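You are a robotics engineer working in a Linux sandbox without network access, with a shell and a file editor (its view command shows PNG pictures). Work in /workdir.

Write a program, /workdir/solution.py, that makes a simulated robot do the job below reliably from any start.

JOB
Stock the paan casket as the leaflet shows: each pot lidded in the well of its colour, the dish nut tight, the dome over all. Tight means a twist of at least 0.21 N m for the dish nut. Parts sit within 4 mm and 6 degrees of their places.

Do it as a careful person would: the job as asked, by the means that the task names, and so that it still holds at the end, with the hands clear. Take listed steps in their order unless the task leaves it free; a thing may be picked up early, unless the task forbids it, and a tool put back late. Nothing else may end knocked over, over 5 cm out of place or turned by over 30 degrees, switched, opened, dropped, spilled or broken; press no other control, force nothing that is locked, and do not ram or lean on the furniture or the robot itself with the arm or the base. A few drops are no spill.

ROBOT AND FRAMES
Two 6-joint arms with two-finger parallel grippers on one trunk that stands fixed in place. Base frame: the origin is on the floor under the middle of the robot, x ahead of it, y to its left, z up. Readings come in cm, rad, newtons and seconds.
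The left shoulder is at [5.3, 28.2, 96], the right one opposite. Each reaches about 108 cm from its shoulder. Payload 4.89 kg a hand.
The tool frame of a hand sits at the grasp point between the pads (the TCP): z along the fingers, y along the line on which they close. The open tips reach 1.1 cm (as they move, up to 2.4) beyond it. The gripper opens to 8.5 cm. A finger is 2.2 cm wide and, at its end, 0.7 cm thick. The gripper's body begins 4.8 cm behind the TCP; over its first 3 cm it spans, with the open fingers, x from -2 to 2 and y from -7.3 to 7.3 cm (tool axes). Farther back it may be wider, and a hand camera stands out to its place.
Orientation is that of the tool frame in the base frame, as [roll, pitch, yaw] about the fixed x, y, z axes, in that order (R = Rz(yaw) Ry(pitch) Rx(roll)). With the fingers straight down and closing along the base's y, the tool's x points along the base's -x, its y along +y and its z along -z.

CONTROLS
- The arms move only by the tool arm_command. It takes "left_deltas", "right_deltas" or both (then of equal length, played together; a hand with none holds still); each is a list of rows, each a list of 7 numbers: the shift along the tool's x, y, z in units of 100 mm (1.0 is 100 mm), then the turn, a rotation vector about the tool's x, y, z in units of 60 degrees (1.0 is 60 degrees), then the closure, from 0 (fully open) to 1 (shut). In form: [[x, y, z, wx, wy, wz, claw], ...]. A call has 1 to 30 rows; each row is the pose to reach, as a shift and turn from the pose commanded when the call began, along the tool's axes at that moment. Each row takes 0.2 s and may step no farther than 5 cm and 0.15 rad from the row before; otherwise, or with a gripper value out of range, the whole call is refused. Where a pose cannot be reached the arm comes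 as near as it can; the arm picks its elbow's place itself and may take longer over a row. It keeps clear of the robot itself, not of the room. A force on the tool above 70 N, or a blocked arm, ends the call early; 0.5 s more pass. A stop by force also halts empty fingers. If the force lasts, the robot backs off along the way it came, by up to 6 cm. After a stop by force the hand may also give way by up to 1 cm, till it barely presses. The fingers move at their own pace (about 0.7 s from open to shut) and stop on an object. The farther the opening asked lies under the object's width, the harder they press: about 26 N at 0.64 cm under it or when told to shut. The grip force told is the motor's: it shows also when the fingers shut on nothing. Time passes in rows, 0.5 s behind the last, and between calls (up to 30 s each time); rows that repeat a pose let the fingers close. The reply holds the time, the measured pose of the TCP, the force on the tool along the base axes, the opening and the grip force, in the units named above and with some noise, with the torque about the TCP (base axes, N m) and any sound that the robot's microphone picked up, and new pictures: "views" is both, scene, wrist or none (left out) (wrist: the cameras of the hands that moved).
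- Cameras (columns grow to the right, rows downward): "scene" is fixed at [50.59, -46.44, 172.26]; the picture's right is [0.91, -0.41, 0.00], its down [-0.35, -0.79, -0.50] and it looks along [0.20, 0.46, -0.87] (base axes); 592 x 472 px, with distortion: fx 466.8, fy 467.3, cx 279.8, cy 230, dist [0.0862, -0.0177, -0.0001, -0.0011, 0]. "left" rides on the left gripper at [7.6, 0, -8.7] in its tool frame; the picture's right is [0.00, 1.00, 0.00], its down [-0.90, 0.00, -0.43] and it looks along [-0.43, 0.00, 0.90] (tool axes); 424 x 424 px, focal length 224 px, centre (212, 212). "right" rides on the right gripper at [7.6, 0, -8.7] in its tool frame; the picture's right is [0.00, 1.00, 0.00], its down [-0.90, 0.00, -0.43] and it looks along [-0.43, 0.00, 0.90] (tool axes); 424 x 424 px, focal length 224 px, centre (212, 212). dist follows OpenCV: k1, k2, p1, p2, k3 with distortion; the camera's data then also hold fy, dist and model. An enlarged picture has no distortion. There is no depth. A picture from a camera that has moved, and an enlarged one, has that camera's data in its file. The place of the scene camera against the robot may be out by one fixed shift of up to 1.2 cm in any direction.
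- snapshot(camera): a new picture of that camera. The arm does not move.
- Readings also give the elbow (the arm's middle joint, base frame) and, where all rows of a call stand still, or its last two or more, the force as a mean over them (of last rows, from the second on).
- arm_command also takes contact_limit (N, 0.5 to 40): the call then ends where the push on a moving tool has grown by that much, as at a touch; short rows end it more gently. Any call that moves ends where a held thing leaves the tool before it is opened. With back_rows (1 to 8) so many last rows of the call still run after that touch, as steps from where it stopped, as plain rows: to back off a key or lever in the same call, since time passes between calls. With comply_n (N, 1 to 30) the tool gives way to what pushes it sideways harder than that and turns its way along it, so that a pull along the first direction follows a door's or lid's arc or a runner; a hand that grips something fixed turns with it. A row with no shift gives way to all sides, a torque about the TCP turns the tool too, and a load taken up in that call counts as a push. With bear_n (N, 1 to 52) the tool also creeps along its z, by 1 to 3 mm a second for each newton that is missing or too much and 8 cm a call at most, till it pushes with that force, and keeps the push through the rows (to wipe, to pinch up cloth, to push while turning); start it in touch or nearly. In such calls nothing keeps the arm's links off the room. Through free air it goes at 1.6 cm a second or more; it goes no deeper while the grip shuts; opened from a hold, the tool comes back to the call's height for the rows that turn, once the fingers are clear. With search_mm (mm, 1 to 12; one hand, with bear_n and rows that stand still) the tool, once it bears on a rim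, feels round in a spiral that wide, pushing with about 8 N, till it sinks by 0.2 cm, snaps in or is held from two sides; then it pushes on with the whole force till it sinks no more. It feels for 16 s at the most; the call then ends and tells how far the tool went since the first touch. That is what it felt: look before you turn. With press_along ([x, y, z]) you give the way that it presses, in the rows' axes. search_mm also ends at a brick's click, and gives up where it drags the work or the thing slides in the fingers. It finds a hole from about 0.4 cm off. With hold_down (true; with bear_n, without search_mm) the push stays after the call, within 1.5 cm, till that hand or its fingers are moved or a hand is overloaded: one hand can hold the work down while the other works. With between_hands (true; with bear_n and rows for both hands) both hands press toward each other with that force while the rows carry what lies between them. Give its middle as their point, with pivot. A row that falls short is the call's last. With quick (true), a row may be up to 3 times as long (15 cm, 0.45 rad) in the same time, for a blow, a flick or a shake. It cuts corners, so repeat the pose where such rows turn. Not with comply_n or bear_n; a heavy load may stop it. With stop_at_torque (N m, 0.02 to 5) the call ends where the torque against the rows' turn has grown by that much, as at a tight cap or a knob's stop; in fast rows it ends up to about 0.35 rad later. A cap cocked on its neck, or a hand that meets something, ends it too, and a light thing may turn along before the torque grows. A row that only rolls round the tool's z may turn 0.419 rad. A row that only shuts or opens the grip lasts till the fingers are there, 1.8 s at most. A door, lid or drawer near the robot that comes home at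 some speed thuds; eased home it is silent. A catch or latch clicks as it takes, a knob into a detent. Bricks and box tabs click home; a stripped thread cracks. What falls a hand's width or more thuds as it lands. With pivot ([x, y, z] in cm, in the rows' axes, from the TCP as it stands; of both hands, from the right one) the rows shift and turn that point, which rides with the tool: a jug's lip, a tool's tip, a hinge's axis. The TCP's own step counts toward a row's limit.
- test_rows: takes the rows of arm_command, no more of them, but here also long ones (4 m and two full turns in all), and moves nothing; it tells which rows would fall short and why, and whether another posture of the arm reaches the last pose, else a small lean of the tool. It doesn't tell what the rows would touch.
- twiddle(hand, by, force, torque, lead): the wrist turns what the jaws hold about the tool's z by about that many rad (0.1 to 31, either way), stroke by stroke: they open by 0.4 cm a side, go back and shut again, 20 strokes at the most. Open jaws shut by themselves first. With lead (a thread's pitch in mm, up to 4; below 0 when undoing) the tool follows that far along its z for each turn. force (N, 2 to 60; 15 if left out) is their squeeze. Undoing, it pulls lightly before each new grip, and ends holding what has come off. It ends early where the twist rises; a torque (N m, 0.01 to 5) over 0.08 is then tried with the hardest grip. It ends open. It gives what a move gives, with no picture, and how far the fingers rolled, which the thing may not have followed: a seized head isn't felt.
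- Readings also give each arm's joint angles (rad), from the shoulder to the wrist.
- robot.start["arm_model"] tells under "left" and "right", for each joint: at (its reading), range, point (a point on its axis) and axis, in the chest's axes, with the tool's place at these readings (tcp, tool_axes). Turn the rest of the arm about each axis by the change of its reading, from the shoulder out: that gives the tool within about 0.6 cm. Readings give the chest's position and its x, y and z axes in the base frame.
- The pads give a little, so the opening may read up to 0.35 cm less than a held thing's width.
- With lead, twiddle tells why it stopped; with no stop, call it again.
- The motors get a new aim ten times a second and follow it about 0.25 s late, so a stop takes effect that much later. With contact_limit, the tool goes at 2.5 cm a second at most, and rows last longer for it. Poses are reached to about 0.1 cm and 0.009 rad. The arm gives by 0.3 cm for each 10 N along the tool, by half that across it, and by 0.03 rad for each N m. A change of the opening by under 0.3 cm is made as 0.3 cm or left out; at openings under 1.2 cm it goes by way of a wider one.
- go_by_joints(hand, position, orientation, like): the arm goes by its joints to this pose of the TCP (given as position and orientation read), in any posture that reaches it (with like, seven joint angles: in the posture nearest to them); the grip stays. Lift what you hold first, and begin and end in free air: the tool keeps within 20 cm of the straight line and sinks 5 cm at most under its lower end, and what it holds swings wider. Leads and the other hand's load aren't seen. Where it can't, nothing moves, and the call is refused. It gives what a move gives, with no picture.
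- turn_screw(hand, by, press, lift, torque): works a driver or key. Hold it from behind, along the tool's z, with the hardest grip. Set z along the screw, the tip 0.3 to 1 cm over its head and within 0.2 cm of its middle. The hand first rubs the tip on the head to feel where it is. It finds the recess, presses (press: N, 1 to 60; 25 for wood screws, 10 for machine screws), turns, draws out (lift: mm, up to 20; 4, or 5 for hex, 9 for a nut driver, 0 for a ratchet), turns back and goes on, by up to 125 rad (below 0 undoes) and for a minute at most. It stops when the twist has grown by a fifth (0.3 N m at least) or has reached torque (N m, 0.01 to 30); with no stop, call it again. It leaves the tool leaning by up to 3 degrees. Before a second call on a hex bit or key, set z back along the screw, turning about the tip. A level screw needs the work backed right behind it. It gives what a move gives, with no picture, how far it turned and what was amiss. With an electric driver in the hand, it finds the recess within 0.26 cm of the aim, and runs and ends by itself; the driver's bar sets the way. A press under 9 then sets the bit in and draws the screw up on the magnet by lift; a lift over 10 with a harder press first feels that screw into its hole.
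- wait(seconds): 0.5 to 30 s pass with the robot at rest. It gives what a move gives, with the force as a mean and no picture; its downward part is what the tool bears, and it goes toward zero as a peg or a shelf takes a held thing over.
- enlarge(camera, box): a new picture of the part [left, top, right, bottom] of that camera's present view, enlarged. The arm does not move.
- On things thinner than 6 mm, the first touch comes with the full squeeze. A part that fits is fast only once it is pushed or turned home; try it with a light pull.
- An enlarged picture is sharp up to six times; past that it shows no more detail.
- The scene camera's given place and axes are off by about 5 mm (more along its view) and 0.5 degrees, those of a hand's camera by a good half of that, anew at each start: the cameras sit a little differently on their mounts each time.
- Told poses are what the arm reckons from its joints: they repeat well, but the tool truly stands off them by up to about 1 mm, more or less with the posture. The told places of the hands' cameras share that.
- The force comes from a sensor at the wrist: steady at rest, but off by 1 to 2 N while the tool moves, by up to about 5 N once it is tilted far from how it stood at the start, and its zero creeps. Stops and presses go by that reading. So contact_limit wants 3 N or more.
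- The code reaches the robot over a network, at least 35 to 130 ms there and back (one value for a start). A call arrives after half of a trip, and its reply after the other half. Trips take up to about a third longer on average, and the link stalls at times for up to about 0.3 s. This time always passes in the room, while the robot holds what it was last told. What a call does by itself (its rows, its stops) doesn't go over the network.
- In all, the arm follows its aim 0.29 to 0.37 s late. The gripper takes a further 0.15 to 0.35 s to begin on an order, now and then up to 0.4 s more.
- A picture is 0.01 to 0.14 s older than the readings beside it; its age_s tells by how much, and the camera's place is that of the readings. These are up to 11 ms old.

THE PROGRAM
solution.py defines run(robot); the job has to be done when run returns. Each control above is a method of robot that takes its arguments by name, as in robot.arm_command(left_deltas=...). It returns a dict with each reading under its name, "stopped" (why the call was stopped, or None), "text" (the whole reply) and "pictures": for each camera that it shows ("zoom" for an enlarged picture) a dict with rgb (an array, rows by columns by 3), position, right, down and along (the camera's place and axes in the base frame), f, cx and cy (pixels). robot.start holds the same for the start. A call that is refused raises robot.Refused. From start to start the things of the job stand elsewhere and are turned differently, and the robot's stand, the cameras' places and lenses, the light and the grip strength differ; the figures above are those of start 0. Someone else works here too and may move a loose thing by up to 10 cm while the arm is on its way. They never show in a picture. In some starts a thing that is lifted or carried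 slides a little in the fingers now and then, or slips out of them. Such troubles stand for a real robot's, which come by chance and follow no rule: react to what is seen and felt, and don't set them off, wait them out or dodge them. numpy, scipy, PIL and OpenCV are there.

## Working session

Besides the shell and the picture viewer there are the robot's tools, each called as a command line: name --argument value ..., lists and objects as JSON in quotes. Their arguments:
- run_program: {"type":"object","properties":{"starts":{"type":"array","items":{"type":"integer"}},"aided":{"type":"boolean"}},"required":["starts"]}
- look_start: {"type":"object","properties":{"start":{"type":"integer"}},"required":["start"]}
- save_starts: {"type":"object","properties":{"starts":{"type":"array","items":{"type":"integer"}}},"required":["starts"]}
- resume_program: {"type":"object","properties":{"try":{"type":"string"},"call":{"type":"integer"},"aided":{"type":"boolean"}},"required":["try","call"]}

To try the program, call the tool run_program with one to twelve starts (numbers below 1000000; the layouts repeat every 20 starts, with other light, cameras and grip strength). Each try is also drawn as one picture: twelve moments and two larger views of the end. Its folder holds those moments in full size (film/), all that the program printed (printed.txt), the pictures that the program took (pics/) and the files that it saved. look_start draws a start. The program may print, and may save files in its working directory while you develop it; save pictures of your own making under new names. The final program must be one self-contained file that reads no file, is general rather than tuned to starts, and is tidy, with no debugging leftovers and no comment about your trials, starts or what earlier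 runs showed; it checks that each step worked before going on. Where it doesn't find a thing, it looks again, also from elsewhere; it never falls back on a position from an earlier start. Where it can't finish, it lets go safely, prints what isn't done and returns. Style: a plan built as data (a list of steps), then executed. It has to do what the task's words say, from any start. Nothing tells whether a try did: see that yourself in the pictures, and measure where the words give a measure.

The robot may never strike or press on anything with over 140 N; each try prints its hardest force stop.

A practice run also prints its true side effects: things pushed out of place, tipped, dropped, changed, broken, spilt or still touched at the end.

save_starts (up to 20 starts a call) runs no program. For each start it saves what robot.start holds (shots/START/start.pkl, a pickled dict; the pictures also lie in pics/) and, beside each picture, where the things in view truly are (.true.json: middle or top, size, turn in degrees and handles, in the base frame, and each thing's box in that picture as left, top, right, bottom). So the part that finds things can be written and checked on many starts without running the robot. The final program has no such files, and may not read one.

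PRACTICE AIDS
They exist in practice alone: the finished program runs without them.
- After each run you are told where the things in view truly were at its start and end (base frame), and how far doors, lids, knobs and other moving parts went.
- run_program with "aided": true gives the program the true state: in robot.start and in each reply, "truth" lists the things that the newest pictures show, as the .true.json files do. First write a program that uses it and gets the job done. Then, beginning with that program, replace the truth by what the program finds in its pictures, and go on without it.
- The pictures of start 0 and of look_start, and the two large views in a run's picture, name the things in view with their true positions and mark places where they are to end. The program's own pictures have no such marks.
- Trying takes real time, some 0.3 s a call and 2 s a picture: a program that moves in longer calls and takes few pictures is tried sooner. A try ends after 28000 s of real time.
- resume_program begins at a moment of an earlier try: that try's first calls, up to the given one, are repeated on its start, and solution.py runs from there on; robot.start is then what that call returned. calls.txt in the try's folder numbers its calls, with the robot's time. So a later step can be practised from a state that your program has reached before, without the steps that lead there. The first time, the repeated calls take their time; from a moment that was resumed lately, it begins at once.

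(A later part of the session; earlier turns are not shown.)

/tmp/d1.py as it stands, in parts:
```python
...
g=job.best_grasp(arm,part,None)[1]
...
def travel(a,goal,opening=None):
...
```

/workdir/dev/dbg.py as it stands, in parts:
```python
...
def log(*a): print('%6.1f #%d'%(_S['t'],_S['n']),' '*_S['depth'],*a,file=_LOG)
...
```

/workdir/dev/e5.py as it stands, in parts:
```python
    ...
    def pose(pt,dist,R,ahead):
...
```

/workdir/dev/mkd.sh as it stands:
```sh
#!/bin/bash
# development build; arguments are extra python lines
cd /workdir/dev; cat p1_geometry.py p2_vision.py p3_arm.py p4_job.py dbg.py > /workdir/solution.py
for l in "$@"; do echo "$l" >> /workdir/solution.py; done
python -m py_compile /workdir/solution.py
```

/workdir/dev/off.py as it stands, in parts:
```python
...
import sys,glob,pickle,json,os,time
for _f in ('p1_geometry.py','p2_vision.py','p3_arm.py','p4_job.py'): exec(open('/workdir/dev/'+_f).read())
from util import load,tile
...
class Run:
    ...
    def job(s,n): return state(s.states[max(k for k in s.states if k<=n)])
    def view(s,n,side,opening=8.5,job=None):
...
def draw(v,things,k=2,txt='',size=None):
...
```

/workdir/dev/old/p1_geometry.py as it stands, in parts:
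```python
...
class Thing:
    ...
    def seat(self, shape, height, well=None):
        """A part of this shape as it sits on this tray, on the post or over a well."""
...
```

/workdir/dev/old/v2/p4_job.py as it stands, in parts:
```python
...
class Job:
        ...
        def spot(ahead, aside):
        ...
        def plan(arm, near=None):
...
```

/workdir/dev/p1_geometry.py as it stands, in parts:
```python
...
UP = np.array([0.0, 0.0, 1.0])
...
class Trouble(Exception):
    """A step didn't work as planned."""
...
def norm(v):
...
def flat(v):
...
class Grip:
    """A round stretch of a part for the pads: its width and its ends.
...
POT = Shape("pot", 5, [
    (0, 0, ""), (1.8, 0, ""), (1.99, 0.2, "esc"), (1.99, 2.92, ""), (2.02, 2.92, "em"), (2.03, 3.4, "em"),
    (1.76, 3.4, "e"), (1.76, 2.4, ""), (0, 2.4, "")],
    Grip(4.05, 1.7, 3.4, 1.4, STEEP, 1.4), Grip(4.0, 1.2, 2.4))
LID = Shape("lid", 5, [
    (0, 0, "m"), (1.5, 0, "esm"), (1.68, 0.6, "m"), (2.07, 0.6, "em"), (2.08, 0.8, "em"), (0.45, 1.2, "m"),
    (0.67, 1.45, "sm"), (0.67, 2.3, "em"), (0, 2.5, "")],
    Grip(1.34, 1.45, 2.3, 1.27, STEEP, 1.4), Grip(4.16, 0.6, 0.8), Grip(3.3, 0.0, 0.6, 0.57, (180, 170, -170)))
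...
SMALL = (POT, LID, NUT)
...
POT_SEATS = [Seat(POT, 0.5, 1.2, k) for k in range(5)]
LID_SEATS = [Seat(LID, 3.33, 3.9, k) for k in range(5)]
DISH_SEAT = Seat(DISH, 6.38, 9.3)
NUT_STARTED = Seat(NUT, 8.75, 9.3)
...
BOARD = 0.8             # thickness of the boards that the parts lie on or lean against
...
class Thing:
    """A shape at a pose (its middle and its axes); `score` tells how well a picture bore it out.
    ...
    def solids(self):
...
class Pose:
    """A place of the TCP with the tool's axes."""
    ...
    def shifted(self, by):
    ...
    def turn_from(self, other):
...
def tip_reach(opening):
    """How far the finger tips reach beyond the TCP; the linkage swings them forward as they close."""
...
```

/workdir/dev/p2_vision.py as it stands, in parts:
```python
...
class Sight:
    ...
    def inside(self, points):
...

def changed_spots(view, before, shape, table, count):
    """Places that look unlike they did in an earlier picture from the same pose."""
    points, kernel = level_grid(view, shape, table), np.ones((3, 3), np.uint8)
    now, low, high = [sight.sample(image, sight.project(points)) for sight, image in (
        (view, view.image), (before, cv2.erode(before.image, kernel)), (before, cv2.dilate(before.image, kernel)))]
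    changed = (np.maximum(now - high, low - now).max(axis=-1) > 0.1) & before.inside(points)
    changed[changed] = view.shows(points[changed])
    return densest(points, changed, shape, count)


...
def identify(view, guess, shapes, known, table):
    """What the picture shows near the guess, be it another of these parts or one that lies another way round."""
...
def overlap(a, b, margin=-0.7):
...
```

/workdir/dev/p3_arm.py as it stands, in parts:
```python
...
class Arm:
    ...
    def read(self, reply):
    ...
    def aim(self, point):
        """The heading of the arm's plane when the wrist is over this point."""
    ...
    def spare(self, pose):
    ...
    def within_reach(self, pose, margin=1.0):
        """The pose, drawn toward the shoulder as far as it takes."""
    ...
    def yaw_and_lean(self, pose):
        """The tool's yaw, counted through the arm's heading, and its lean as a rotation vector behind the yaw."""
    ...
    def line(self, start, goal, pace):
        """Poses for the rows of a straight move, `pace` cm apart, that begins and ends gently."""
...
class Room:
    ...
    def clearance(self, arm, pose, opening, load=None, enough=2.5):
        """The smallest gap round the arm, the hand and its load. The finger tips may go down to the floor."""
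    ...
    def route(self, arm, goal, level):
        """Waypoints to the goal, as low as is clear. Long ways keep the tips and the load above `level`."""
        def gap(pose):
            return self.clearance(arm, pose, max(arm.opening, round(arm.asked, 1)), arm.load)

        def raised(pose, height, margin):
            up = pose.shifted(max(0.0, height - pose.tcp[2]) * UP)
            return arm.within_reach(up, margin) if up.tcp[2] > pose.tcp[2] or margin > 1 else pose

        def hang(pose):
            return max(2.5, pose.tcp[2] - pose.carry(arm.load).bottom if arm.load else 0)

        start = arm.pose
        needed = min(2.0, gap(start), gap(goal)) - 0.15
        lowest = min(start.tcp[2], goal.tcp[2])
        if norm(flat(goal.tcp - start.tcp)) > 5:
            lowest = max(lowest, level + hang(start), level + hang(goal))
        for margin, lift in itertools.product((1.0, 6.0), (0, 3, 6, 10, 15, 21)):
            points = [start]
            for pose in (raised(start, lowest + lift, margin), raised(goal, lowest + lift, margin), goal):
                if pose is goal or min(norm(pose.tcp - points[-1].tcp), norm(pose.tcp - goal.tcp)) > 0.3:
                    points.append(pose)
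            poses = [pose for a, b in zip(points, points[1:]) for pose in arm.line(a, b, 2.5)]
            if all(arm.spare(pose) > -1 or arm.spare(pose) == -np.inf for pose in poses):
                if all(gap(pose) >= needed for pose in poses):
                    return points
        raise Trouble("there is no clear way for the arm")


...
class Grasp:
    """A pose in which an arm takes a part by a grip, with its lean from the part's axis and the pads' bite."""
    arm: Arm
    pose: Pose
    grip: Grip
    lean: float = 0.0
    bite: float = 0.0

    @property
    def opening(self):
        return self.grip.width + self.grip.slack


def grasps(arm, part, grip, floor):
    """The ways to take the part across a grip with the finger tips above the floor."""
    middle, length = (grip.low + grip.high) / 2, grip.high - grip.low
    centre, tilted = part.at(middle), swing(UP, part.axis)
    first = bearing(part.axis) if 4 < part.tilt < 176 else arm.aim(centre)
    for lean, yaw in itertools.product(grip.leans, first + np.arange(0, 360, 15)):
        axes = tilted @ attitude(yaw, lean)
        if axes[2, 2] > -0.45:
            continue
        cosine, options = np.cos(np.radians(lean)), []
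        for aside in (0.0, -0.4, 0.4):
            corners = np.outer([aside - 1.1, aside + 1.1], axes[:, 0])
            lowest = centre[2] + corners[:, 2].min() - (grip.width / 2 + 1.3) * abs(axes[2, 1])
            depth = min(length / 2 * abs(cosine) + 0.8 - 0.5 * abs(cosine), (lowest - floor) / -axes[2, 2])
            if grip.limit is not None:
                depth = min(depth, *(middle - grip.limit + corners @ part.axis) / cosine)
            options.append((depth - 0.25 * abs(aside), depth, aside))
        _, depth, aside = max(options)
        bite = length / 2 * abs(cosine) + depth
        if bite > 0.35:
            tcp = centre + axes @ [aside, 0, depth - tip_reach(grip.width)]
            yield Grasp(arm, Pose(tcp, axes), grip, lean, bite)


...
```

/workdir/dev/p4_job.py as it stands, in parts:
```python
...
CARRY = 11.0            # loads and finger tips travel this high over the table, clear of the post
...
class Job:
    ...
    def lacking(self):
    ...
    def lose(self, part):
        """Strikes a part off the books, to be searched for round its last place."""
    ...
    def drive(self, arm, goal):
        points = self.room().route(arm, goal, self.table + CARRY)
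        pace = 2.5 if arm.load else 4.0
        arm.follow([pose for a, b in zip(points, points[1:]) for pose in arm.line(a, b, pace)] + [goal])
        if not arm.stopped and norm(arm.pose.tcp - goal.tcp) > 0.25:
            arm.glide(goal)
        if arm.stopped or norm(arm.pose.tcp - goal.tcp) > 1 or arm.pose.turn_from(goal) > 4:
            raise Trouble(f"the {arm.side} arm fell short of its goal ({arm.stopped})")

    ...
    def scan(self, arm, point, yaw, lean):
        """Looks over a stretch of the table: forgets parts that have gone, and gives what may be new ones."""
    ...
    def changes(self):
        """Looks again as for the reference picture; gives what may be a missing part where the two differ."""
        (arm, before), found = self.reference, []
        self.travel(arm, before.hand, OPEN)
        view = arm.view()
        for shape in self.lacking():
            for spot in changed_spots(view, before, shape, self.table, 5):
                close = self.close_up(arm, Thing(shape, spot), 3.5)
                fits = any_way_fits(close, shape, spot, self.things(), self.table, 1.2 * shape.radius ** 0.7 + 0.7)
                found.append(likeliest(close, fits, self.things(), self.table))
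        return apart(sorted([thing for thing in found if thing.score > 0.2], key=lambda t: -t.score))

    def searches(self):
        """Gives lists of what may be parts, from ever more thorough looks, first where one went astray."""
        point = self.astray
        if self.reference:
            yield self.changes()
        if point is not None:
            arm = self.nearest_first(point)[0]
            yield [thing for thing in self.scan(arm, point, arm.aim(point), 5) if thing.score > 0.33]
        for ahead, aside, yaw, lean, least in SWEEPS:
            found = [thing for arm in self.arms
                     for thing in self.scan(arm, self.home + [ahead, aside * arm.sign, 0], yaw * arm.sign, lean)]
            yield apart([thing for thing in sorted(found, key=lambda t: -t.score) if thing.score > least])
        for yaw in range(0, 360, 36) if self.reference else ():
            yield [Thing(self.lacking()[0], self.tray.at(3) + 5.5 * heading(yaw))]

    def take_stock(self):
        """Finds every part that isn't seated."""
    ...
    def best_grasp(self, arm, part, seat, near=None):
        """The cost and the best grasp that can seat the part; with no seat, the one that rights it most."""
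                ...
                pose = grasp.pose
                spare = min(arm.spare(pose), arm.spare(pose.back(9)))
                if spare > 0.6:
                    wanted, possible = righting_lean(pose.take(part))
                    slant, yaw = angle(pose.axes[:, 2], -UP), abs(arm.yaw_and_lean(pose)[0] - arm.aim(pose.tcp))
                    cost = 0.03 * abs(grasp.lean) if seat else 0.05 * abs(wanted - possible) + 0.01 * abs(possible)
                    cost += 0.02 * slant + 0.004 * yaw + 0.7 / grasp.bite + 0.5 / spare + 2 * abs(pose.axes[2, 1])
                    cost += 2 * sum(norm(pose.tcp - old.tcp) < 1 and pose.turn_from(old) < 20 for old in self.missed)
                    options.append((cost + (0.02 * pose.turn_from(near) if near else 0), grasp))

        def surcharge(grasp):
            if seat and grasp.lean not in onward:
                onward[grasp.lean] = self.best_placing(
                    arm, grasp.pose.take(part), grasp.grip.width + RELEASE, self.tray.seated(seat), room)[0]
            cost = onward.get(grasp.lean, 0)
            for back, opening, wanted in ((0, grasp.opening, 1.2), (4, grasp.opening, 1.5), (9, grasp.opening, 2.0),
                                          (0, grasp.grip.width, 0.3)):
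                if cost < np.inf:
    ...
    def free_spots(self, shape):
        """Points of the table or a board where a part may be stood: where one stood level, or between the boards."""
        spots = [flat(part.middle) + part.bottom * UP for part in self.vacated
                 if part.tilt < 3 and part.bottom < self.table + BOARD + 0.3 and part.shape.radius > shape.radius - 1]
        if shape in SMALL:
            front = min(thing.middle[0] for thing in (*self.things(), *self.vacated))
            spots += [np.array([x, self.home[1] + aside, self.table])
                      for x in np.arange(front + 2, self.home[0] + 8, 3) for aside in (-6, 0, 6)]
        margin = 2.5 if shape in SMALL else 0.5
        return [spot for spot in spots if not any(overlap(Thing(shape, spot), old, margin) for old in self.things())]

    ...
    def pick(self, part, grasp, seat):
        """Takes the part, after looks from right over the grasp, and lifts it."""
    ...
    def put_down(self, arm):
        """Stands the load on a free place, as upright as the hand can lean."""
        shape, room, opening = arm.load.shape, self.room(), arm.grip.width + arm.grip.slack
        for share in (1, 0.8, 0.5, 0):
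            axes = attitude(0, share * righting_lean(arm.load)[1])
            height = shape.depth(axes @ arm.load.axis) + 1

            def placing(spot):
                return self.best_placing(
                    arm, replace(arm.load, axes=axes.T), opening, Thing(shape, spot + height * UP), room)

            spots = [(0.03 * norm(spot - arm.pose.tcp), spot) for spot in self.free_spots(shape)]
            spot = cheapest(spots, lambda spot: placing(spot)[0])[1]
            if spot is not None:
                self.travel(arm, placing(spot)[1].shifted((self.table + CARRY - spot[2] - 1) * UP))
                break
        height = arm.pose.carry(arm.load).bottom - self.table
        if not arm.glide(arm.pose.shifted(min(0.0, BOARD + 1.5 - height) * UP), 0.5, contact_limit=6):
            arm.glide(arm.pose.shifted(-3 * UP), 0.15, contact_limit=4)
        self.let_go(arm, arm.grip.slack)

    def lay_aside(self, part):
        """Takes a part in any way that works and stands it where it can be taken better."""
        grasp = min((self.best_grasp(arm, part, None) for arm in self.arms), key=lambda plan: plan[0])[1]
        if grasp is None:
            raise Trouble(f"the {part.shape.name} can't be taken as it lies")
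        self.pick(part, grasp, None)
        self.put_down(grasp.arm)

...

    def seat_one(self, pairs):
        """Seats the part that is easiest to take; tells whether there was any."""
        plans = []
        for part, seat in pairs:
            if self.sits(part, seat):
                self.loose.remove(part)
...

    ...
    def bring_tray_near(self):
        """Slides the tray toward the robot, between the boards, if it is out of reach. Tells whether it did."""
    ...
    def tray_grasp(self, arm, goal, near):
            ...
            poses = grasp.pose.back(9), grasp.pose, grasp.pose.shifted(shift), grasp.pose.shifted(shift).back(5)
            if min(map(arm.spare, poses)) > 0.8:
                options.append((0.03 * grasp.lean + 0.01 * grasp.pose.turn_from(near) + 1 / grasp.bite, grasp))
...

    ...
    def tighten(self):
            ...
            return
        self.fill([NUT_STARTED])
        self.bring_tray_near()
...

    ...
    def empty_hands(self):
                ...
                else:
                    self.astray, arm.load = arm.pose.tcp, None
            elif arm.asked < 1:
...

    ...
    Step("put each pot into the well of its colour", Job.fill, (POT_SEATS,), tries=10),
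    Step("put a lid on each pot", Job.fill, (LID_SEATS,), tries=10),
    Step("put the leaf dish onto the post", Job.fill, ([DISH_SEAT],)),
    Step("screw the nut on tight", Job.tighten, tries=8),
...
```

```bash
cd /workdir/dev; export OMP_NUM_THREADS=1 OPENBLAS_NUM_THREADS=1 PYTHONPATH=/workdir/dev; python /tmp/d1.py 2>&1 | tail -50
cat > /tmp/d2.py <<'E'
exec(open('/workdir/dev/off.py').read())
r=Run('014_start4'); print(sorted(r.states)); job=r.job(432)
for a in job.arms: print(a.side,a.pose.tcp,a.yaw_and_lean(a.pose),a.spare(a.pose),a.opening,a.asked)
room=job.room()
a=job.arms[0]; goal=job.reference[1].hand; print(job.reference[0].side)
for p in a.line(a.pose,goal,2.5): print(p.tcp,'%.1f %.1f'%(room.clearance(a,p,8.5,a.load),a.spare(p)))
try: print(room.route(a,goal,job.table+CARRY))
except Trouble as t: print(t)
E
python /tmp/d2.py
```

```text
Traceback (most recent call last):
  File "/tmp/d1.py", line 1, in <module>
    exec(open('/workdir/dev/off.py').read())
    ~~~~^^^^^^^^^^^^^^^^^^^^^^^^^^^^^^^^^^^^
  File "<string>", line 3, in <module>
  File "<string>", line 11, in <module>
ModuleNotFoundError: No module named 'cv2'Traceback (most recent call last):
  File "/tmp/d2.py", line 1, in <module>
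    exec(open('/workdir/dev/off.py').read())
    ~~~~^^^^^^^^^^^^^^^^^^^^^^^^^^^^^^^^^^^^
  File "<string>", line 3, in <module>
  File "<string>", line 11, in <module>
ModuleNotFoundError: No module named 'cv2'
```

```bash
cd /workdir/dev; echo $PYTHONPATH; export OMP_NUM_THREADS=1 OPENBLAS_NUM_THREADS=1 PYTHONPATH=$PYTHONPATH:/workdir/dev; python /tmp/d1.py 2>&1 | tail -50; python /tmp/d2.py
cat > /workdir/dev/py <<'E'
#!/bin/bash
cd /workdir/dev; export OMP_NUM_THREADS=1 OPENBLAS_NUM_THREADS=1 PYTHONPATH=$PYTHONPATH:/workdir/dev; exec python "$@"
E
chmod +x /workdir/dev/py
```

```text
[0, 8, 20, 33, 74, 105, 140, 158, 194, 218]
start [72.64 -7.55 89.87] (np.float64(-35.47039554404058), array([ 0.01, -0.52,  0.  ])) goal [ 78.61 -17.57  89.92] (np.float64(78.71288731255528), array([0.  , 1.01, 0.  ])) 6.238178960560987
[72.72 -7.7  89.88] 2.5 19.2
[72.9  -7.99 89.88] 2.5 17.9
[73.15 -8.42 89.88] 2.5 15.8
[73.41 -8.86 89.88] 2.5 13.7
[73.67 -9.29 89.88] 2.5 11.5
[73.93 -9.73 89.89] 2.5 9.3
[ 74.19 -10.17  89.89] 2.5 7.2
[ 74.45 -10.6   89.89] 2.5 5.2
[ 74.71 -11.04  89.89] 2.5 3.4
[ 74.97 -11.47  89.89] 2.5 1.7
[ 75.23 -11.91  89.9 ] 2.5 0.3
[ 75.49 -12.34  89.9 ] 2.5 -0.9
[ 75.75 -12.78  89.9 ] 2.5 -1.8
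[ 76.01 -13.21  89.9 ] 2.5 -2.4
[ 76.27 -13.65  89.9 ] 2.5 -2.8
[ 76.53 -14.08  89.91] 2.5 -2.8
[ 76.79 -14.52  89.91] 2.5 -2.5
[ 77.05 -14.95  89.91] 2.5 -1.9
[ 77.31 -15.39  89.91] 2.5 -1.0
[ 77.57 -15.82  89.92] 2.5 0.1
[ 77.83 -16.26  89.92] 2.5 1.5
[ 78.09 -16.69  89.92] 2.5 3.1
[ 78.35 -17.13  89.92] 2.5 4.7
[ 78.52 -17.42  89.92] 2.5 5.7
[ 78.61 -17.57  89.92] 2.5 6.2
Traceback (most recent call last):
  File "/tmp/d1.py", line 14, in <module>
    job.put_down(arm)
    ~~~~~~~~~~~~^^^^^
  File "<string>", line 553, in put_down
  File "/tmp/d1.py", line 12, in travel
    print(room.route(a,goal,job.table+CARRY)); raise SystemExit
          ~~~~~~~~~~^^^^^^^^^^^^^^^^^^^^^^^^
  File "<string>", line 208, in route
Trouble: there is no clear way for the arm
[0, 8, 20, 33, 66, 88, 126, 151, 176, 201, 227, 250, 286, 301, 331, 367, 391, 415, 432, 437, 471, 491, 527, 554, 579, 594, 607, 620, 635, 651]
right [66.32  8.66 89.55] (np.float64(125.72151620037599), array([-0.  ,  1.01, -0.  ])) 9.125592791719129 5.0 5.0600000000000005
left [ 46.97  47.97 108.11] (np.float64(-0.20584388794769737), array([-0., -0.,  0.])) 35.094920333766105 8.5 8.5
right
[66.36  8.62 89.87] 2.5 8.4
[66.44  8.53 90.5 ] 2.5 7.1
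[66.55  8.4  91.46] 2.5 5.3
[66.67  8.26 92.41] 2.5 3.6
[66.78  8.13 93.36] 2.5 2.2
[66.89  8.   94.31] 2.5 1.1
[67.01  7.87 95.26] 2.5 0.1
[67.12  7.73 96.22] 2.5 -0.5
[67.24  7.6  97.17] 2.5 -1.0
[67.35  7.47 98.12] 2.5 -1.2
[67.47  7.33 99.07] 2.5 -1.3
[ 67.58   7.2  100.02] 2.5 -1.1
[ 67.69   7.07 100.98] 2.5 -0.7
[ 67.81   6.94 101.93] 2.5 -0.2
[ 67.92   6.8  102.88] 2.5 0.5
[ 68.04   6.67 103.83] 2.5 1.3
[ 68.15   6.54 104.78] 2.5 2.1
[ 68.26   6.4  105.74] 2.5 3.1
[ 68.38   6.27 106.69] 2.5 4.0
[ 68.49   6.14 107.64] 2.5 5.0
[ 68.61   6.01 108.59] 2.5 5.9
[ 68.72   5.87 109.54] 2.5 6.7
[ 68.83   5.74 110.49] 2.5 7.4
[ 68.95   5.61 111.45] 2.5 8.0
[ 69.02   5.52 112.08] 2.5 8.2
[ 69.06   5.47 112.4 ] 2.5 8.4
there is no clear way for the arm
```

```bash
cd /workdir/dev; mkdir -p old/v3; cp p?_*.py old/v3/; python - <<'E'
def sub(f,*pairs):
    s=open(f).read()
    for a,b in pairs:
        assert s.count(a)==1,(f,a,s.count(a))
        s=s.replace(a,b)
    open(f,'w').write(s)
sub('p1_geometry.py',
('''    (0, 0, ""), (1.8, 0, ""), (1.99, 0.2, "esc")''','''    (0, 0, "m"), (1.8, 0, "e"), (1.99, 0.2, "esc")'''),
('Grip(4.0, 1.2, 2.4))','Grip(4.0, 0.4, 2.9))'))
sub('p3_arm.py',
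('''        """Waypoints to the goal, as low as is clear. Long ways keep the tips and the load above `level`."""''',
 '''        """Waypoints to the goal, as low as is clear, or none. Long ways keep the tips and the load above `level`."""'''),
('''        start = arm.pose
        needed''','''        def farthest(a, b):
            return min(arm.line(a, b, 2.5), key=lambda pose: np.nan_to_num(arm.spare(pose), neginf=0))

        start = arm.pose
        needed'''),
('''                    points.append(pose)
            poses = [pose for a, b in zip(points, points[1:]) for pose in arm.line(a, b, 2.5)]
            if all(arm.spare(pose) > -1 or arm.spare(pose) == -np.inf for pose in poses):
                if all(gap(pose) >= needed for pose in poses):
                    return points
        raise Trouble("there is no clear way for the arm")
''','''                    if -np.inf < arm.spare(between := farthest(points[-1], pose)) < -0.7:
                        points.append(arm.within_reach(between, 2.0))
                    points.append(pose)
            legs = list(zip(points, points[1:]))
            if not any(-np.inf < arm.spare(farthest(*leg)) < -1 for leg in legs):
                if all(gap(pose) >= needed for leg in legs for pose in arm.line(*leg, 2.5)):
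                    return points
        return None
'''),
('''    """A pose in which an arm takes a part by a grip, with its lean from the part's axis and the pads' bite."""''',
 '''    """A pose in which an arm takes a part by a grip: its lean from the part's axis, the pads' bite,
    and by how much that is scanter than it could be."""'''),
('''    bite: float = 0.0
''','''    bite: float = 0.0
    scant: float = 0.0
'''),
('''        bite = length / 2 * abs(cosine) + depth
        if bite > 0.35:
            tcp = centre + axes @ [aside, 0, depth - tip_reach(grip.width)]
            yield Grasp(arm, Pose(tcp, axes), grip, lean, bite)
''','''        bite = length / 2 * abs(cosine) + depth
        for scant in np.arange(0, bite - 0.35, 0.4):
            tcp = centre + axes @ [aside, 0, depth - scant - tip_reach(grip.width)]
            yield Grasp(arm, Pose(tcp, axes), grip, lean, bite - scant, scant)
'''))
sub('p4_job.py',
('''        points = self.room().route(arm, goal, self.table + CARRY)
''','''        points = self.room().route(arm, goal, self.table + CARRY)
        if points is None:
            raise Trouble(f"there is no clear way for the {arm.side} arm")
'''),
('''            for spot in changed_spots(view, before, shape, self.table, 5):''','''            for spot in changed_spots(view, before, shape, self.table, 5, self.back):'''),
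('''                    options.append((cost + (0.02 * pose.turn_from(near) if near else 0), grasp))
''','''                    options.append((cost + 2 * grasp.scant + (0.02 * pose.turn_from(near) if near else 0), grasp))
'''),
('''            if min(map(arm.spare, poses)) > 0.8:''','''            if not grasp.scant and min(map(arm.spare, poses)) > 0.8:'''),
('''        spots = [flat(part.middle) + part.bottom * UP for part in self.vacated
                 if part.tilt < 3 and part.bottom < self.table + BOARD + 0.3 and part.shape.radius > shape.radius - 1]
''','''        spots = [flat(part.middle) + part.bottom * UP for part in self.vacated
                 if part.bottom < self.table + BOARD + 0.3 and part.shape.radius > shape.radius - 1
                 and (part.tilt < 3 or shape not in SMALL)]
'''),
('''            if spot is not None:
                self.travel(arm, placing(spot)[1].shifted((self.table + CARRY - spot[2] - 1) * UP))
                break
''','''            if spot is not None:
                above = placing(spot)[1].shifted((self.table + CARRY - spot[2] - 1) * UP)
                if room.route(arm, above, self.table + CARRY):
                    self.travel(arm, above)
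                    break
'''))
sub('p2_vision.py',
('''def changed_spots(view, before, shape, table, count):
    """Places that look unlike they did in an earlier picture from the same pose."""''',
'''def changed_spots(view, before, shape, table, count, back):
    """Places, nearer than `back`, that look unlike they did in an earlier picture from the same pose."""'''),
('''> 0.1) & before.inside(points)
''','''> 0.1) & before.inside(points) & (points[..., 0] < back)
'''))
s=open('p4_job.py').read()
a=s.index('    def lay_aside(self, part):'); b=s.index('    def seat_one(self, pairs):')
s=s[:a]+'''    def uncovered(self):
        """The seated parts that can be lifted off, each with its seat."""
        cargo = self.tray.cargo
        if DISH_SEAT in cargo:
            seats = [DISH_SEAT] if cargo[-1] is DISH_SEAT else []
        else:
            seats = [seat for seat in cargo if seat.shape is LID or LID_SEATS[seat.well] not in cargo]
        return {self.tray.seated(seat): seat for seat in seats}

    def lay_aside(self, parts):
        """Stands one of these parts where it can be taken better, or else what is in the fingers' way to it."""
        seated = self.uncovered()
        in_the_way = [other for other in (*self.loose, *seated) if other not in parts and overlap(other, parts[0], 2.4)]
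        for part in *parts, *sorted(in_the_way, key=lambda other: norm(other.middle - parts[0].middle)):
            cargo = self.tray.cargo
            self.tray.cargo = tuple(seat for seat in cargo if seat is not seated.get(part))
            grasp = min((self.best_grasp(arm, part, None) for arm in self.arms), key=lambda plan: plan[0])[1]
            if grasp:
                if part in seated:
                    self.loose.append(part)
                self.pick(part, grasp, None)
                return self.put_down(grasp.arm)
            self.tray.cargo = cargo
        self.lose(parts[0])
        raise Trouble(f"the {parts[0].shape.name} can't be taken as it lies")

    # ---- steps: doing the work

    def fill(self, seats):
        """Puts a part into each of these seats, kind after kind, but first takes off what has fallen on the tray."""
        for _ in range(len(seats) + 8):
            free = [seat for seat in seats if seat not in self.tray.cargo]
            if not free:
                return
            self.take_stock()
            strays = [part for part in self.loose if overlap(part, self.tray, 0)]
            if not strays:
                self.bring_tray_near()
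            pairs = self.pairs([seat for seat in free if seat.shape is free[0].shape])
            if not self.seat_one([(part, seat) for part, seat in pairs if part in strays or not strays]):
                self.lay_aside(strays or [part for part, _ in pairs])
        raise Trouble("the parts keep coming to lie badly")

'''+s[b:]
s=s.replace("self.fill([NUT_STARTED])","self.fill([*POT_SEATS, *LID_SEATS, DISH_SEAT, NUT_STARTED])")
s=s.replace('Job.fill, (LID_SEATS,), tries=10)','Job.fill, (POT_SEATS + LID_SEATS,), tries=10)')
s=s.replace('Job.fill, ([DISH_SEAT],))','Job.fill, (POT_SEATS + LID_SEATS + [DISH_SEAT],))')
open('p4_job.py','w').write(s)
E
cat > /tmp/d3.py <<'E'
exec(open('/workdir/dev/off.py').read())
def show(job,part):
    for arm in job.arms:
        t=time.process_time(); c,g=job.best_grasp(arm,part,None)
        print(part.shape.name,part.middle,'%.0f'%part.tilt,arm.side,'%.2f'%c,g and (g.pose.tcp,arm.yaw_and_lean(g.pose),g.grip.width,g.lean,g.bite,g.scant),'cpu %.1f'%(time.process_time()-t))
for run,n in (('014_start4',600),('014_start11',260),('014_start9',229)):
    job=Run(run).job(n)
    for p in job.loose:
        if p.tilt>40: show(job,p)
r=Run('014_start11'); job=r.job(122); ims=[]
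for n,side in((123,'right'),(129,'right'),(132,'right'),(150,'left')):
  for side in ('right','left'):
    v=r.view(n,side,8.5,job)
    if abs(v.hand.tcp[1]+5)>25: continue
    v.blockers=job.tray.solids()
    t0=time.process_time()
    t=identify(v,Thing(POT,np.array([65.8,-2.0,78.5])),SMALL,[job.tray,*job.loose],job.table)
    print(n,side,t.shape.name,t.middle,t.tilt,t.score,time.process_time()-t0); ims.append(draw(v,[t],1,txt=str(n)))
cv2.imwrite('/tmp/m.png',np.vstack([np.hstack(ims[:4]),np.hstack(ims[-4:])]))
E
./py /tmp/d3.py; ./py /tmp/d2.py | tail -3; ./py /tmp/d1.py | tail -2
```

```text
nut [81.79 -3.91 83.51] 180 right 10.46 (array([81.8 , -3.9 , 85.39]), (np.float64(80.7064636221766), array([0.  , 0.01, 0.  ])), 2.8, -180, np.float64(0.7000000000000001), np.float64(0.4)) cpu 0.4
nut [81.79 -3.91 83.51] 180 left 11.01 (array([81.8 , -3.9 , 85.39]), (np.float64(75.79936907624996), array([-0.  ,  0.01, -0.  ])), 2.8, -180, np.float64(0.7000000000000001), np.float64(0.4)) cpu 0.4
pot [67.41 -1.01 78.71] 165 right 8.63 (array([67.6 , -1.48, 80.32]), (np.float64(86.02727905358748), array([ 0.13, -0.29,  0.  ])), 4.0, -150, np.float64(1.6972487916691208), np.float64(0.8)) cpu 0.6
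pot [67.41 -1.01 78.71] 165 left 8.88 (array([67.6 , -1.48, 80.32]), (np.float64(86.02727905358748), array([ 0.13, -0.29,  0.  ])), 4.0, -150, np.float64(1.6972487916691208), np.float64(0.8)) cpu 0.7
pot [ 82.29 -33.28  79.11] 89 right 6.54 (array([ 83.73, -34.68,  80.42]), (np.float64(135.99176910039665), array([ 0. , -0.5, -0. ])), 4.05, -60, np.float64(1.0), np.float64(0.4)) cpu 0.2
pot [ 82.29 -33.28  79.11] 89 left 13.04 (array([ 80.86, -32.61,  80.97]), (np.float64(-50.09621255021753), array([ 0.29, -0.79,  0.  ])), 4.0, 135, np.float64(0.7719237693657539), np.float64(1.2000000000000002)) cpu 0.1
pot [73.2  -7.94 77.78] 179 right 6.91 (array([73.14, -7.96, 78.73]), (np.float64(10.484882766768472), array([ 0.01, -0.53, -0.  ])), 4.0, -150, np.float64(2.530768632848786), np.float64(0.0)) cpu 0.5
pot [73.2  -7.94 77.78] 179 left 6.89 (array([73.15, -7.91, 78.73]), (np.float64(-35.468904086857904), array([ 0.01, -0.52, -0.  ])), 4.0, -150, np.float64(2.531869449501375), np.float64(0.0)) cpu 0.5
123 right pot [67.39 -0.95 78.66] 165.24181616530134 0.746196028715993 12.663296481
123 left pot [66.66 -0.86 78.82] 164.95469760463325 0.7413650937922507 12.644920532
129 right pot [67.41 -0.97 78.72] 165.3864433569865 0.7795661059868744 10.257669425
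129 left lid [67.29 -0.34 78.27] 19.672569214946506 0.6637296210497897 11.208032160999998
132 right pot [67.39 -0.89 78.65] 165.23481339560382 0.7414097726906665 11.294104930000003
132 left pot [67.45 -1.6  78.95] 165.33308971810052 0.7226346107959456 11.859371023000001
150 right pot [67.63 -0.53 79.05] 163.4368258137087 0.5548576002181623 10.963940300000004
150 left pot [67.45 -0.76 78.55] 165.15246979078387 0.6238253723957721 10.772150300999996
       [-0.26,  0.  , -0.97]])), Pose(tcp=array([ 69.06,   5.47, 112.4 ]), axes=array([[-0.97,  0.  ,  0.26],
       [ 0.  ,  1.  ,  0.  ],
       [-0.26,  0.  , -0.97]]))]
       [-0.52,  0.2 , -0.83],
       [ 0.85,  0.  , -0.53]]))]
```

```bash
cd /workdir/dev; python - <<'E'
def sub(f,*pairs):
    s=open(f).read()
    for a,b in pairs:
        assert s.count(a)==1,(f,a,s.count(a))
        s=s.replace(a,b)
    open(f,'w').write(s)
sub('p4_job.py',
('''            yield [thing for thing in self.scan(arm, point, arm.aim(point), 5) if thing.score > 0.33]
''','''            yield [thing for thing in self.scan(arm, point, arm.aim(point), 5) if thing.score > 0.33]
            yield [Thing(self.lacking()[0], point)]
'''),
('''self.astray, arm.load = arm.pose.tcp, None''','''self.astray, arm.load = flat(arm.pose.tcp) + (self.table + 3) * UP, None'''))
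E
cat > /workdir/dev/lg <<'E'
#!/bin/bash
# lg run [pattern-start] [lines]: compact log after each drop / trouble
cd /workdir/runs/$1; grep -v "opening\|  \. arm\|look \|load <\|grasp \|line_up\|= lower\|cpu [0-9.]*$\|> confirm\|> place" log.txt | awk -v n=${3:-14} "/${2:-DROP ON|TROUBLE}/{c=n} c-->0" | sed 's/ c\[[^]]*\]//g; s/  */ /g' | cut -c1-${4:-170}
E
chmod +x lg; ./mkd.sh "DROPS=dict(pot=2,lid=2,dish=1,nut=1,dome=1)" "MAXCALLS=1300" "MAXCPU=1100"
```

```text
(no output)
```

run_program --starts '[16,17,18]' --aided true

```text
start 16: the program ran to its end; ended at 902 s after 262 calls; force stops 0; side effects: none; picture: runs/015_start16/film.png
truly, at the start (base frame, cm): paan casket tray middle [70.8, 2.5, 80.6], turned -91.0 degrees; white pot middle [58.2, -26.6, 78.5], turned -17.0 degrees; pot lid middle [55.5, 17.6, 77.7], turned 1.0 degrees; blue pot middle [51.5, -41.9, 78.5], turned 129.0 degrees; pot lid middle [72.2, 19.5, 78.0], turned -110.0 degrees; red pot middle [51.3, -19.6, 78.5], turned -97.0 degrees; pot lid middle [74.0, 33.8, 77.7], turned 97.0 degrees; green pot middle [63.3, -15.4, 78.5], turned 42.0 degrees; pot lid middle [58.7, 29.0, 78.0], turned -49.0 degrees; yellow pot middle [54.5, -33.7, 78.5], turned -90.0 degrees; pot lid middle [69.3, 27.9, 78.0], turned -91.0 degrees; leaf dish middle [72.9, -32.0, 77.6], turned -1.0 degrees; casket dome middle [57.9, 44.8, 83.8], turned -168.0 degrees; dish nut middle [64.7, -45.9, 76.8], turned -157.0 degrees; pot board middle [62.0, -30.0, 76.4], turned -90.0 degrees; dome board middle [61.9, 33.6, 76.4], turned -91.0 degrees
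truly, at the end (base frame, cm): paan casket tray middle [70.8, 2.5, 80.6], turned -91.0 degrees; white pot middle [58.2, -26.6, 78.5], turned -17.0 degrees; pot lid middle [55.5, 17.6, 77.7], turned 1.0 degrees; blue pot middle [51.5, -41.9, 78.5], turned 129.0 degrees; pot lid middle [72.2, 19.5, 78.0], turned -110.0 degrees; red pot middle [51.3, -19.6, 78.5], turned -97.0 degrees; pot lid middle [74.0, 33.8, 77.7], turned 97.0 degrees; green pot middle [68.8, 0.8, 79.2], turned -147.0 degrees; pot lid middle [58.7, 29.0, 78.0], turned -49.0 degrees; yellow pot middle [54.5, -33.7, 78.5], turned -90.0 degrees; pot lid middle [69.3, 27.9, 78.0], turned -91.0 degrees; leaf dish middle [72.9, -32.0, 77.6], turned -1.0 degrees; casket dome middle [57.9, 44.8, 83.8], turned -168.0 degrees; leaflet middle [97.7, 1.7, 89.3], turned -94.0 degrees; pot board middle [62.0, -30.0, 76.4], turned -90.0 degrees; dome board middle [61.9, 33.6, 76.4], turned -91.0 degrees
drop pot 73
put each pot into the well of its colour: dropped on purpose
put each pot into the well of its colour: the fingers didn't close on a part 4.05 cm wide
drop pot 152
put each pot into the well of its colour: dropped on purpose
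k()
    ~~~~~~~~~~~~~~~^^
  File "solution.py", line 1944, in _ts
    return _stock(self)
  File "solution.py", line 1336, in take_stock
    raise Missing("not found: " + ", ".join(shape.name for shape in self.lacking()))
          ~~~~~~~^^^^^^^^^^^^^^^^^^^^^^^^^^^^^^^^^^^^^^^^^^^^^^^^^^^^^^^^^^^^^^^^^^^
  File "solution.py", line 1948, in _ti
    if text.startswith('not found'): raise RuntimeError(text)
                                     ^^^^^^^^^^^^^^^^^^^^^^^^
RuntimeError: not found: pot

start 17: the program ran to its end; ended at 1689 s after 765 calls; force stops 0; side effects: none; picture: runs/015_start17/film.png
truly, at the start (base frame, cm): paan casket tray middle [75.9, 9.0, 80.6], turned -44.0 degrees; white pot middle [80.2, -33.9, 78.5], turned -49.0 degrees; pot lid middle [60.2, 28.4, 77.7], turned 107.0 degrees; blue pot middle [62.3, -28.0, 78.5], turned 180.0 degrees; pot lid middle [67.6, 28.8, 78.0], turned -90.0 degrees; red pot middle [71.0, -33.6, 78.5], turned 110.0 degrees; pot lid middle [73.8, 33.6, 78.0], turned -8.0 degrees; green pot middle [71.9, -11.0, 78.5], turned -94.0 degrees; pot lid middle [75.8, 26.9, 78.0], turned -97.0 degrees; yellow pot middle [59.8, -9.6, 78.2], turned -121.0 degrees; pot lid middle [82.2, 28.4, 78.0], turned 28.0 degrees; leaf dish middle [83.0, -19.6, 77.5], turned 170.0 degrees; casket dome middle [71.3, 54.8, 83.8], turned -49.0 degrees; dish nut middle [65.4, -16.3, 77.5], turned 103.0 degrees; dome board middle [72.2, 40.8, 76.4], turned -90.0 degrees; pot board middle [71.4, -22.1, 76.4], turned -94.0 degrees
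truly, at the end (base frame, cm): paan casket tray middle [75.9, 9.1, 80.6], turned -44.0 degrees; white pot middle [79.3, 12.5, 78.2], turned 109.0 degrees; pot lid middle [71.1, 8.2, 80.5], turned 89.0 degrees; blue pot middle [73.6, 13.3, 78.2], turned -74.0 degrees; pot lid middle [73.6, 13.3, 80.5], turned -59.0 degrees; red pot middle [71.1, 8.2, 78.2], turned 86.0 degrees; pot lid middle [79.3, 12.5, 80.5], turned -95.0 degrees; leaf dish middle [75.9, 9.0, 83.2], turned -85.0 degrees; casket dome middle [71.3, 54.8, 83.8], turned -49.0 degrees; dish nut middle [66.5, -5.9, 76.8], turned -45.0 degrees; dome board middle [72.2, 40.8, 76.4], turned -90.0 degrees
drop pot 75
put each pot into the well of its colour: dropped on purpose
drop pot 104
put each pot into the well of its colour: dropped on purpose
put each pot into the well of its colour: the fingers didn't close on a part 4.05 cm wide
drop lid 278
put a lid on each pot: dropped on purpose
drop lid 332
put a lid on each pot: dropped on purpose
drop dish 565
put the leaf dish onto the post: dropped on purpose
drop nut 620
screw the nut on tight: dropped on purpose
screw the nut on tight: the nut can't be taken as it lies
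screw the nut on tight: the nut can't be taken as it lies
screw the nut on tight: the nut can't be taken as it lies
screw the nut on tight: the nut can't be taken as it lies
screw the nut on tight: the nut can't be taken as it lies
screw the nut on tight: the nut can't be taken as it lies
screw the nut on tight: the nut can't be taken as it lies
not done screw the nut on tight

start 18: the program ran to its end; ended at 1318 s after 555 calls; force stops 0; side effects: none; picture: runs/015_start18/film.png
truly, at the start (base frame, cm): paan casket tray middle [87.1, 3.0, 80.6], turned 176.0 degrees; white pot middle [72.7, -18.4, 78.5], turned 121.0 degrees; pot lid middle [68.9, 29.4, 78.0], turned -96.0 degrees; blue pot middle [67.7, -38.1, 78.5], turned 179.0 degrees; pot lid middle [67.0, 21.7, 78.0], turned -167.0 degrees; red pot middle [65.6, -15.9, 78.2], turned -97.0 degrees; pot lid middle [80.1, 30.1, 78.0], turned 70.0 degrees; green pot middle [84.4, -16.1, 78.5], turned -16.0 degrees; pot lid middle [80.1, 21.7, 78.0], turned -96.0 degrees; yellow pot middle [87.2, -41.5, 78.3], turned 164.0 degrees; pot lid middle [86.8, 24.8, 78.0], turned 128.0 degrees; leaf dish middle [83.7, -29.3, 77.6], turned -177.0 degrees; casket dome middle [77.9, 44.3, 83.8], turned -27.0 degrees; dish nut middle [79.6, -44.2, 77.5], turned -173.0 degrees; pot board middle [76.5, -29.2, 76.4], turned -95.0 degrees; dome board middle [76.9, 34.1, 76.4], turned -96.0 degrees
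truly, at the end (base frame, cm): paan casket tray middle [83.1, 2.7, 80.6], turned 165.0 degrees; pot lid middle [81.4, 7.2, 80.5], turned -121.0 degrees; pot lid middle [78.2, 2.5, 80.5], turned 173.0 degrees; red pot middle [86.9, 5.8, 78.2], turned 121.0 degrees; green pot middle [81.4, 7.3, 78.2], turned -80.0 degrees; pot lid middle [86.9, 5.7, 80.5], turned -98.0 degrees; yellow pot middle [78.2, 2.5, 78.2], turned -118.0 degrees; leaf dish middle [83.0, 2.7, 83.2], turned -146.0 degrees; casket dome middle [83.0, 2.7, 83.5], turned 96.0 degrees; dish nut middle [83.1, 2.7, 84.7], turned -66.0 degrees
put each pot into the well of its colour: the right arm fell short of its goal (stopped in row 16 (right hand): the held thing left the tool; the commanded pose is now the measured one)
drop dish 365
put the leaf dish onto the post: dropped on purpose
drop nut 418
screw the nut on tight: dropped on purpose
drop dome 503
put the dome over all: dropped on purpose
done at 1318.2 s, calls 555 cpu 155
```

```bash
cd /workdir/dev; ./lg 015_start16 "DROP ON" 200 | sed -n '/#152/,$p' | head -70
```

```text
 352.0 #152 DROP ON PURPOSE <pot [64.87 -0.12 88.73] t0 s0.77> tray [70.76 2.58 80.68]
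 353.2 #153 SOUND ['heard: thud']
 354.9 #154 TROUBLE dropped on purpose
 354.9 #154 > recover
 355.7 #155 > find_tray
 362.1 #159 > changes
 365.4 #161 changed [[ 55.1 -10.75 78.53] [67.3 0.25 78.53] [70.1 0.85 78.53] [ 56.9 -12.95 78.53] [56.9 -8.55 78.53]] truth [('green pot', [68.8, 0.8, 79.2], 90)]
 365.4 #166 cand <pot [69.1 -2.63 81.14] t6 s0.40> | err [ 0.3 -3.43 1.94] tilt 90 green 
 365.4 #166 cand <pot [56.17 -8.52 77.43] t82 s0.24> | err [ 4.87 11.08 -1.07] tilt 0 red po
 365.4 #166 > inspect <pot [69.1 -2.63 81.14] t6 s0.40>
 396.6 #170 = None 
 396.6 #170 > inspect <pot [56.17 -8.52 77.43] t82 s0.24>
 421.2 #174 = None 
 421.2 #174 > scan right [64.9 -0.2 79.03] 24.67 5
 429.4 #176 cand <pot [60.73 2.99 78.5 ] t75 s0.34> | err [-8.07 2.19 -0.7 ] tilt 90 green 
 429.4 #176 > inspect <pot [60.73 2.99 78.5 ] t75 s0.34>
 444.1 #180 = None 
 444.1 #180 > inspect <pot [64.9 -0.2 79.03] t0 s0.00>
 468.3 #185 = None 
 468.3 #185 > scan right [ 62.71 -27.26 80.27] 0 5
 484.2 #187 > scan left [62.71 32.74 80.27] 0 5
 492.6 #190 > scan right [ 62.71 -27.26 80.27] -35 18
 501.1 #193 > scan left [62.71 32.74 80.27] 35 18
 511.2 #196 cand <pot [57.51 56.55 77.87] t45 s0.42> | err [-11.29 55.75 -1.33] tilt 90 green 
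 511.2 #196 cand <pot [66.86 49.74 79.78] t124 s0.34> | err [-1.94 48.94 0.58] tilt 90 green 
 511.2 #196 cand <pot [64.75 56.58 78.85] t133 s0.23> | err [-4.05 55.78 -0.35] tilt 90 green 
 511.2 #196 cand <pot [61.45 62.03 77.96] t136 s0.21> | err [-7.35 61.23 -1.24] tilt 90 green 
 511.2 #196 > inspect <pot [57.51 56.55 77.87] t45 s0.42>
 518.5 #198 = None 
 518.5 #198 > inspect <pot [66.86 49.74 79.78] t124 s0.34>
 545.2 #204 = None 
 545.2 #204 > scan right [65.71 -3.26 80.27] 20 8
 562.1 #207 > scan left [65.71 8.74 80.27] -20 8
 573.2 #210 cand <pot [64.71 10.95 78.72] t64 s0.38> | err [-4.09 10.15 -0.48] tilt 90 green 
 573.2 #210 cand <pot [85.5 30.41 78.84] t124 s0.30> | err [16.7 29.61 -0.36] tilt 90 green 
 573.2 #210 cand <pot [ 65.59 -11.29 78.91] t51 s0.27> | err [ -3.21 -12.09 -0.29] tilt 90 green 
 573.2 #210 > inspect <pot [85.5 30.41 78.84] t124 s0.30>
 584.1 #212 = None 
 584.1 #212 > inspect <pot [64.71 10.95 78.72] t64 s0.38>
 592.0 #214 = None 
 592.0 #214 > scan right [ 58.71 -39.26 80.27] 30 0
 610.7 #217 > scan left [58.71 44.74 80.27] -30 0
 618.9 #220 > scan right [ 70.71 -31.26 80.27] -60 10
 626.9 #223 > scan left [70.71 36.74 80.27] 60 10
 638.7 #226 cand <pot [58.94 59.43 78.83] t129 s0.27> | err [-9.86 58.63 -0.37] tilt 90 green 
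 638.7 #226 cand <pot [55.81 55.32 78.64] t49 s0.26> | err [-12.99 54.52 -0.56] tilt 90 green 
 638.7 #226 > inspect <pot [58.94 59.43 78.83] t129 s0.27>
 646.3 #228 = None 
 646.3 #228 > inspect <pot [55.81 55.32 78.64] t49 s0.26>
 655.7 #230 = None 
 655.7 #230 > inspect <pot [76.25 2.57 79.02] t0 s0.00>
 690.7 #235 = None 
 690.7 #235 > inspect <pot [75.2 5.81 79.02] t0 s0.00>
 729.2 #239 = None 
 729.2 #239 > inspect <pot [72.45 7.8 79.02] t0 s0.00>
 762.2 #243 = None 
 762.2 #243 > inspect <pot [69.05 7.8 79.02] t0 s0.00>
 777.0 #245 = None 
 777.0 #245 > inspect <pot [66.3 5.81 79.02] t0 s0.00>
 790.9 #247 = None 
 790.9 #247 > inspect <pot [65.25 2.57 79.02] t0 s0.00>
 805.5 #249 = None 
 805.5 #249 > inspect <pot [66.3 -0.66 79.02] t0 s0.00>
 826.6 #252 = None 
 826.6 #252 > inspect <pot [69.05 -2.66 79.02] t0 s0.00>
 841.3 #254 = None 
 841.3 #254 > inspect <pot [72.45 -2.66 79.02] t0 s0.00>
 871.5 #258 = None 
 871.5 #258 > inspect <pot [75.2 -0.66 79.02] t0 s0.00>
 901.5 #262 = None 
```

```bash
cd /workdir/dev; ./lg 015_start17 "DROP ON" 300 | sed -n '/#620/,$p' | head -40; cd ../runs/015_start17; grep -A12 "#6[3-6].*lay_aside" log.txt | cut -c1-220 | head -30
```

```text
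1347.8 #620 DROP ON PURPOSE <nut [67.61 -9.45 87.84] t9 s0.81> tray [75.92 9.1 80.72]
1350.4 #622 TROUBLE dropped on purpose
1350.4 #622 > recover
1351.3 #623 > find_tray
1380.7 #633 > changes
1384.5 #635 changed [[66.3 -5.82 77.65] [ 65.1 -16.02 77.65] [64.5 -5.02 77.65] [66.1 -3.82 77.65] [64.7 -7.02 77.65]] truth []
1384.5 #640 cand <nut [66.6 -5.84 76.69] t10 s0.76> | err [ 0.1 0.06 -0.11] tilt 10 
1384.5 #640 > inspect <nut [66.6 -5.84 76.69] t10 s0.76>
1394.7 #642 = <nut [66.61 -5.84 76.82] t11 s0.80> | err [0.11 0.06 0.02] tilt 10 
1394.7 #642 > lay_aside [<nut [66.61 -5.84 76.82] t11 s0.80>]
1394.7 #642 TROUBLE the nut can't be taken as it lies
1394.7 #642 > recover
1398.2 #643 > find_tray
1427.7 #653 > changes
1431.5 #655 changed [[66.2 -5.75 77.65] [ 65. -15.95 77.65] [64.2 -5.75 77.65] [67.6 -7.15 77.65] [68. -4.95 77.65]] truth []
1431.5 #660 cand <nut [66.58 -5.86 76.73] t10 s0.76> | err [ 0.08 0.04 -0.07] tilt 10 
1431.5 #660 > inspect <nut [66.58 -5.86 76.73] t10 s0.76>
1442.0 #662 = <nut [66.62 -5.87 76.85] t11 s0.79> | err [0.12 0.03 0.05] tilt 10 
1442.0 #662 > lay_aside [<nut [66.62 -5.87 76.85] t11 s0.79>]
1442.0 #662 TROUBLE the nut can't be taken as it lies
1442.0 #662 > recover
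1445.5 #663 > find_tray
1475.1 #673 > changes
1478.8 #675 changed [[66.31 -5.75 77.65] [ 65.11 -16.15 77.65] [64.31 -5.75 77.65] [65.51 -3.95 77.65] [67.11 -7.55 77.65]] truth []
1478.8 #680 cand <nut [66.58 -5.88 76.72] t10 s0.75> | err [ 0.08 0.02 -0.08] tilt 10 
1478.8 #680 > inspect <nut [66.58 -5.88 76.72] t10 s0.75>
1489.4 #682 = <nut [66.62 -5.86 76.82] t11 s0.80> | err [0.12 0.04 0.02] tilt 10 
1489.4 #682 > lay_aside [<nut [66.62 -5.86 76.82] t11 s0.80>]
1489.4 #682 TROUBLE the nut can't be taken as it lies
1489.4 #682 > recover
1492.8 #683 > find_tray
1522.1 #693 > changes
1525.9 #695 changed [[66.19 -5.7 77.65] [ 64.99 -15.3 77.65] [ 64.19 -17.1 77.65] [ 66.79 -16.1 77.65] [ 66.39 -13.9 77.65]] truth []
1525.9 #700 cand <nut [66.58 -5.88 76.71] t10 s0.77> | err [ 0.08 0.02 -0.09] tilt 10 
1525.9 #700 > inspect <nut [66.58 -5.88 76.71] t10 s0.77>
1536.2 #702 = <nut [66.61 -5.87 76.84] t11 s0.80> | err [0.11 0.03 0.04] tilt 10 
1536.2 #702 > lay_aside [<nut [66.61 -5.87 76.84] t11 s0.80>]
1536.2 #702 TROUBLE the nut can't be taken as it lies
1536.2 #702 > recover
1539.7 #703 > find_tray
1394.7 #642  > lay_aside [<nut [66.61 -5.84 76.82] t11 s0.80>]
1394.7 #642   grasp right <nut [66.61 -5.84 76.82] t11 s0.80> [inf None] cpu 0.0
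1394.7 #642   grasp left <nut [66.61 -5.84 76.82] t11 s0.80> [inf None] cpu 0.0
1394.7 #642   TROUBLE the nut can't be taken as it lies
1394.7 #642  > recover
1398.2 #643   > find_tray
1427.7 #653    look right <tray [75.92  9.05 80.71] t0 s0.67> moved [ 0.02  0.06 -0.07]  | err [ 0.02 -0.05  0.11] tilt 0 yaw -44.0
1427.7 #653  > changes
1431.5 #655   changed [[66.2  -5.75 77.65] [ 65.   -15.95  77.65] [64.2  -5.75 77.65] [67.6  -7.15 77.65] [68.   -4.95 77.65]] truth []
1431.5 #660    cand <nut [66.58 -5.86 76.73] t10 s0.76>  | err [ 0.08  0.04 -0.07] tilt 10 
1431.5 #660    cpu 6.7
1431.5 #660  > inspect <nut [66.58 -5.86 76.73] t10 s0.76>
1442.0 #662   identify <nut [66.62 -5.87 76.85] t11 s0.79>  | err [0.12 0.03 0.05] tilt 10  cpu 0
--
1442.0 #662  > lay_aside [<nut [66.62 -5.87 76.85] t11 s0.79>]
1442.0 #662   grasp right <nut [66.62 -5.87 76.85] t11 s0.79> [inf None] cpu 0.0
1442.0 #662   grasp left <nut [66.62 -5.87 76.85] t11 s0.79> [inf None] cpu 0.0
1442.0 #662   TROUBLE the nut can't be taken as it lies
1442.0 #662  > recover
1445.5 #663   > find_tray
1475.1 #673    look right <tray [75.92  9.01 80.73] t0 s0.67> moved [ 0.07  0.01 -0.07]  | err [ 0.02 -0.09  0.13] tilt 0 yaw -44.0
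1475.1 #673  > changes
1478.8 #675   changed [[66.31 -5.75 77.65] [ 65.11 -16.15  77.65] [64.31 -5.75 77.65] [65.51 -3.95 77.65] [67.11 -7.55 77.65]] truth []
1478.8 #680    cand <nut [66.58 -5.88 76.72] t10 s0.75>  | err [ 0.08  0.02 -0.08] tilt 10 
1478.8 #680    cpu 6.7
1478.8 #680  > inspect <nut [66.58 -5.88 76.72] t10 s0.75>
1489.4 #682   identify <nut [66.62 -5.86 76.82] t11 s0.80>  | err [0.12 0.04 0.02] tilt 10  cpu 0
```

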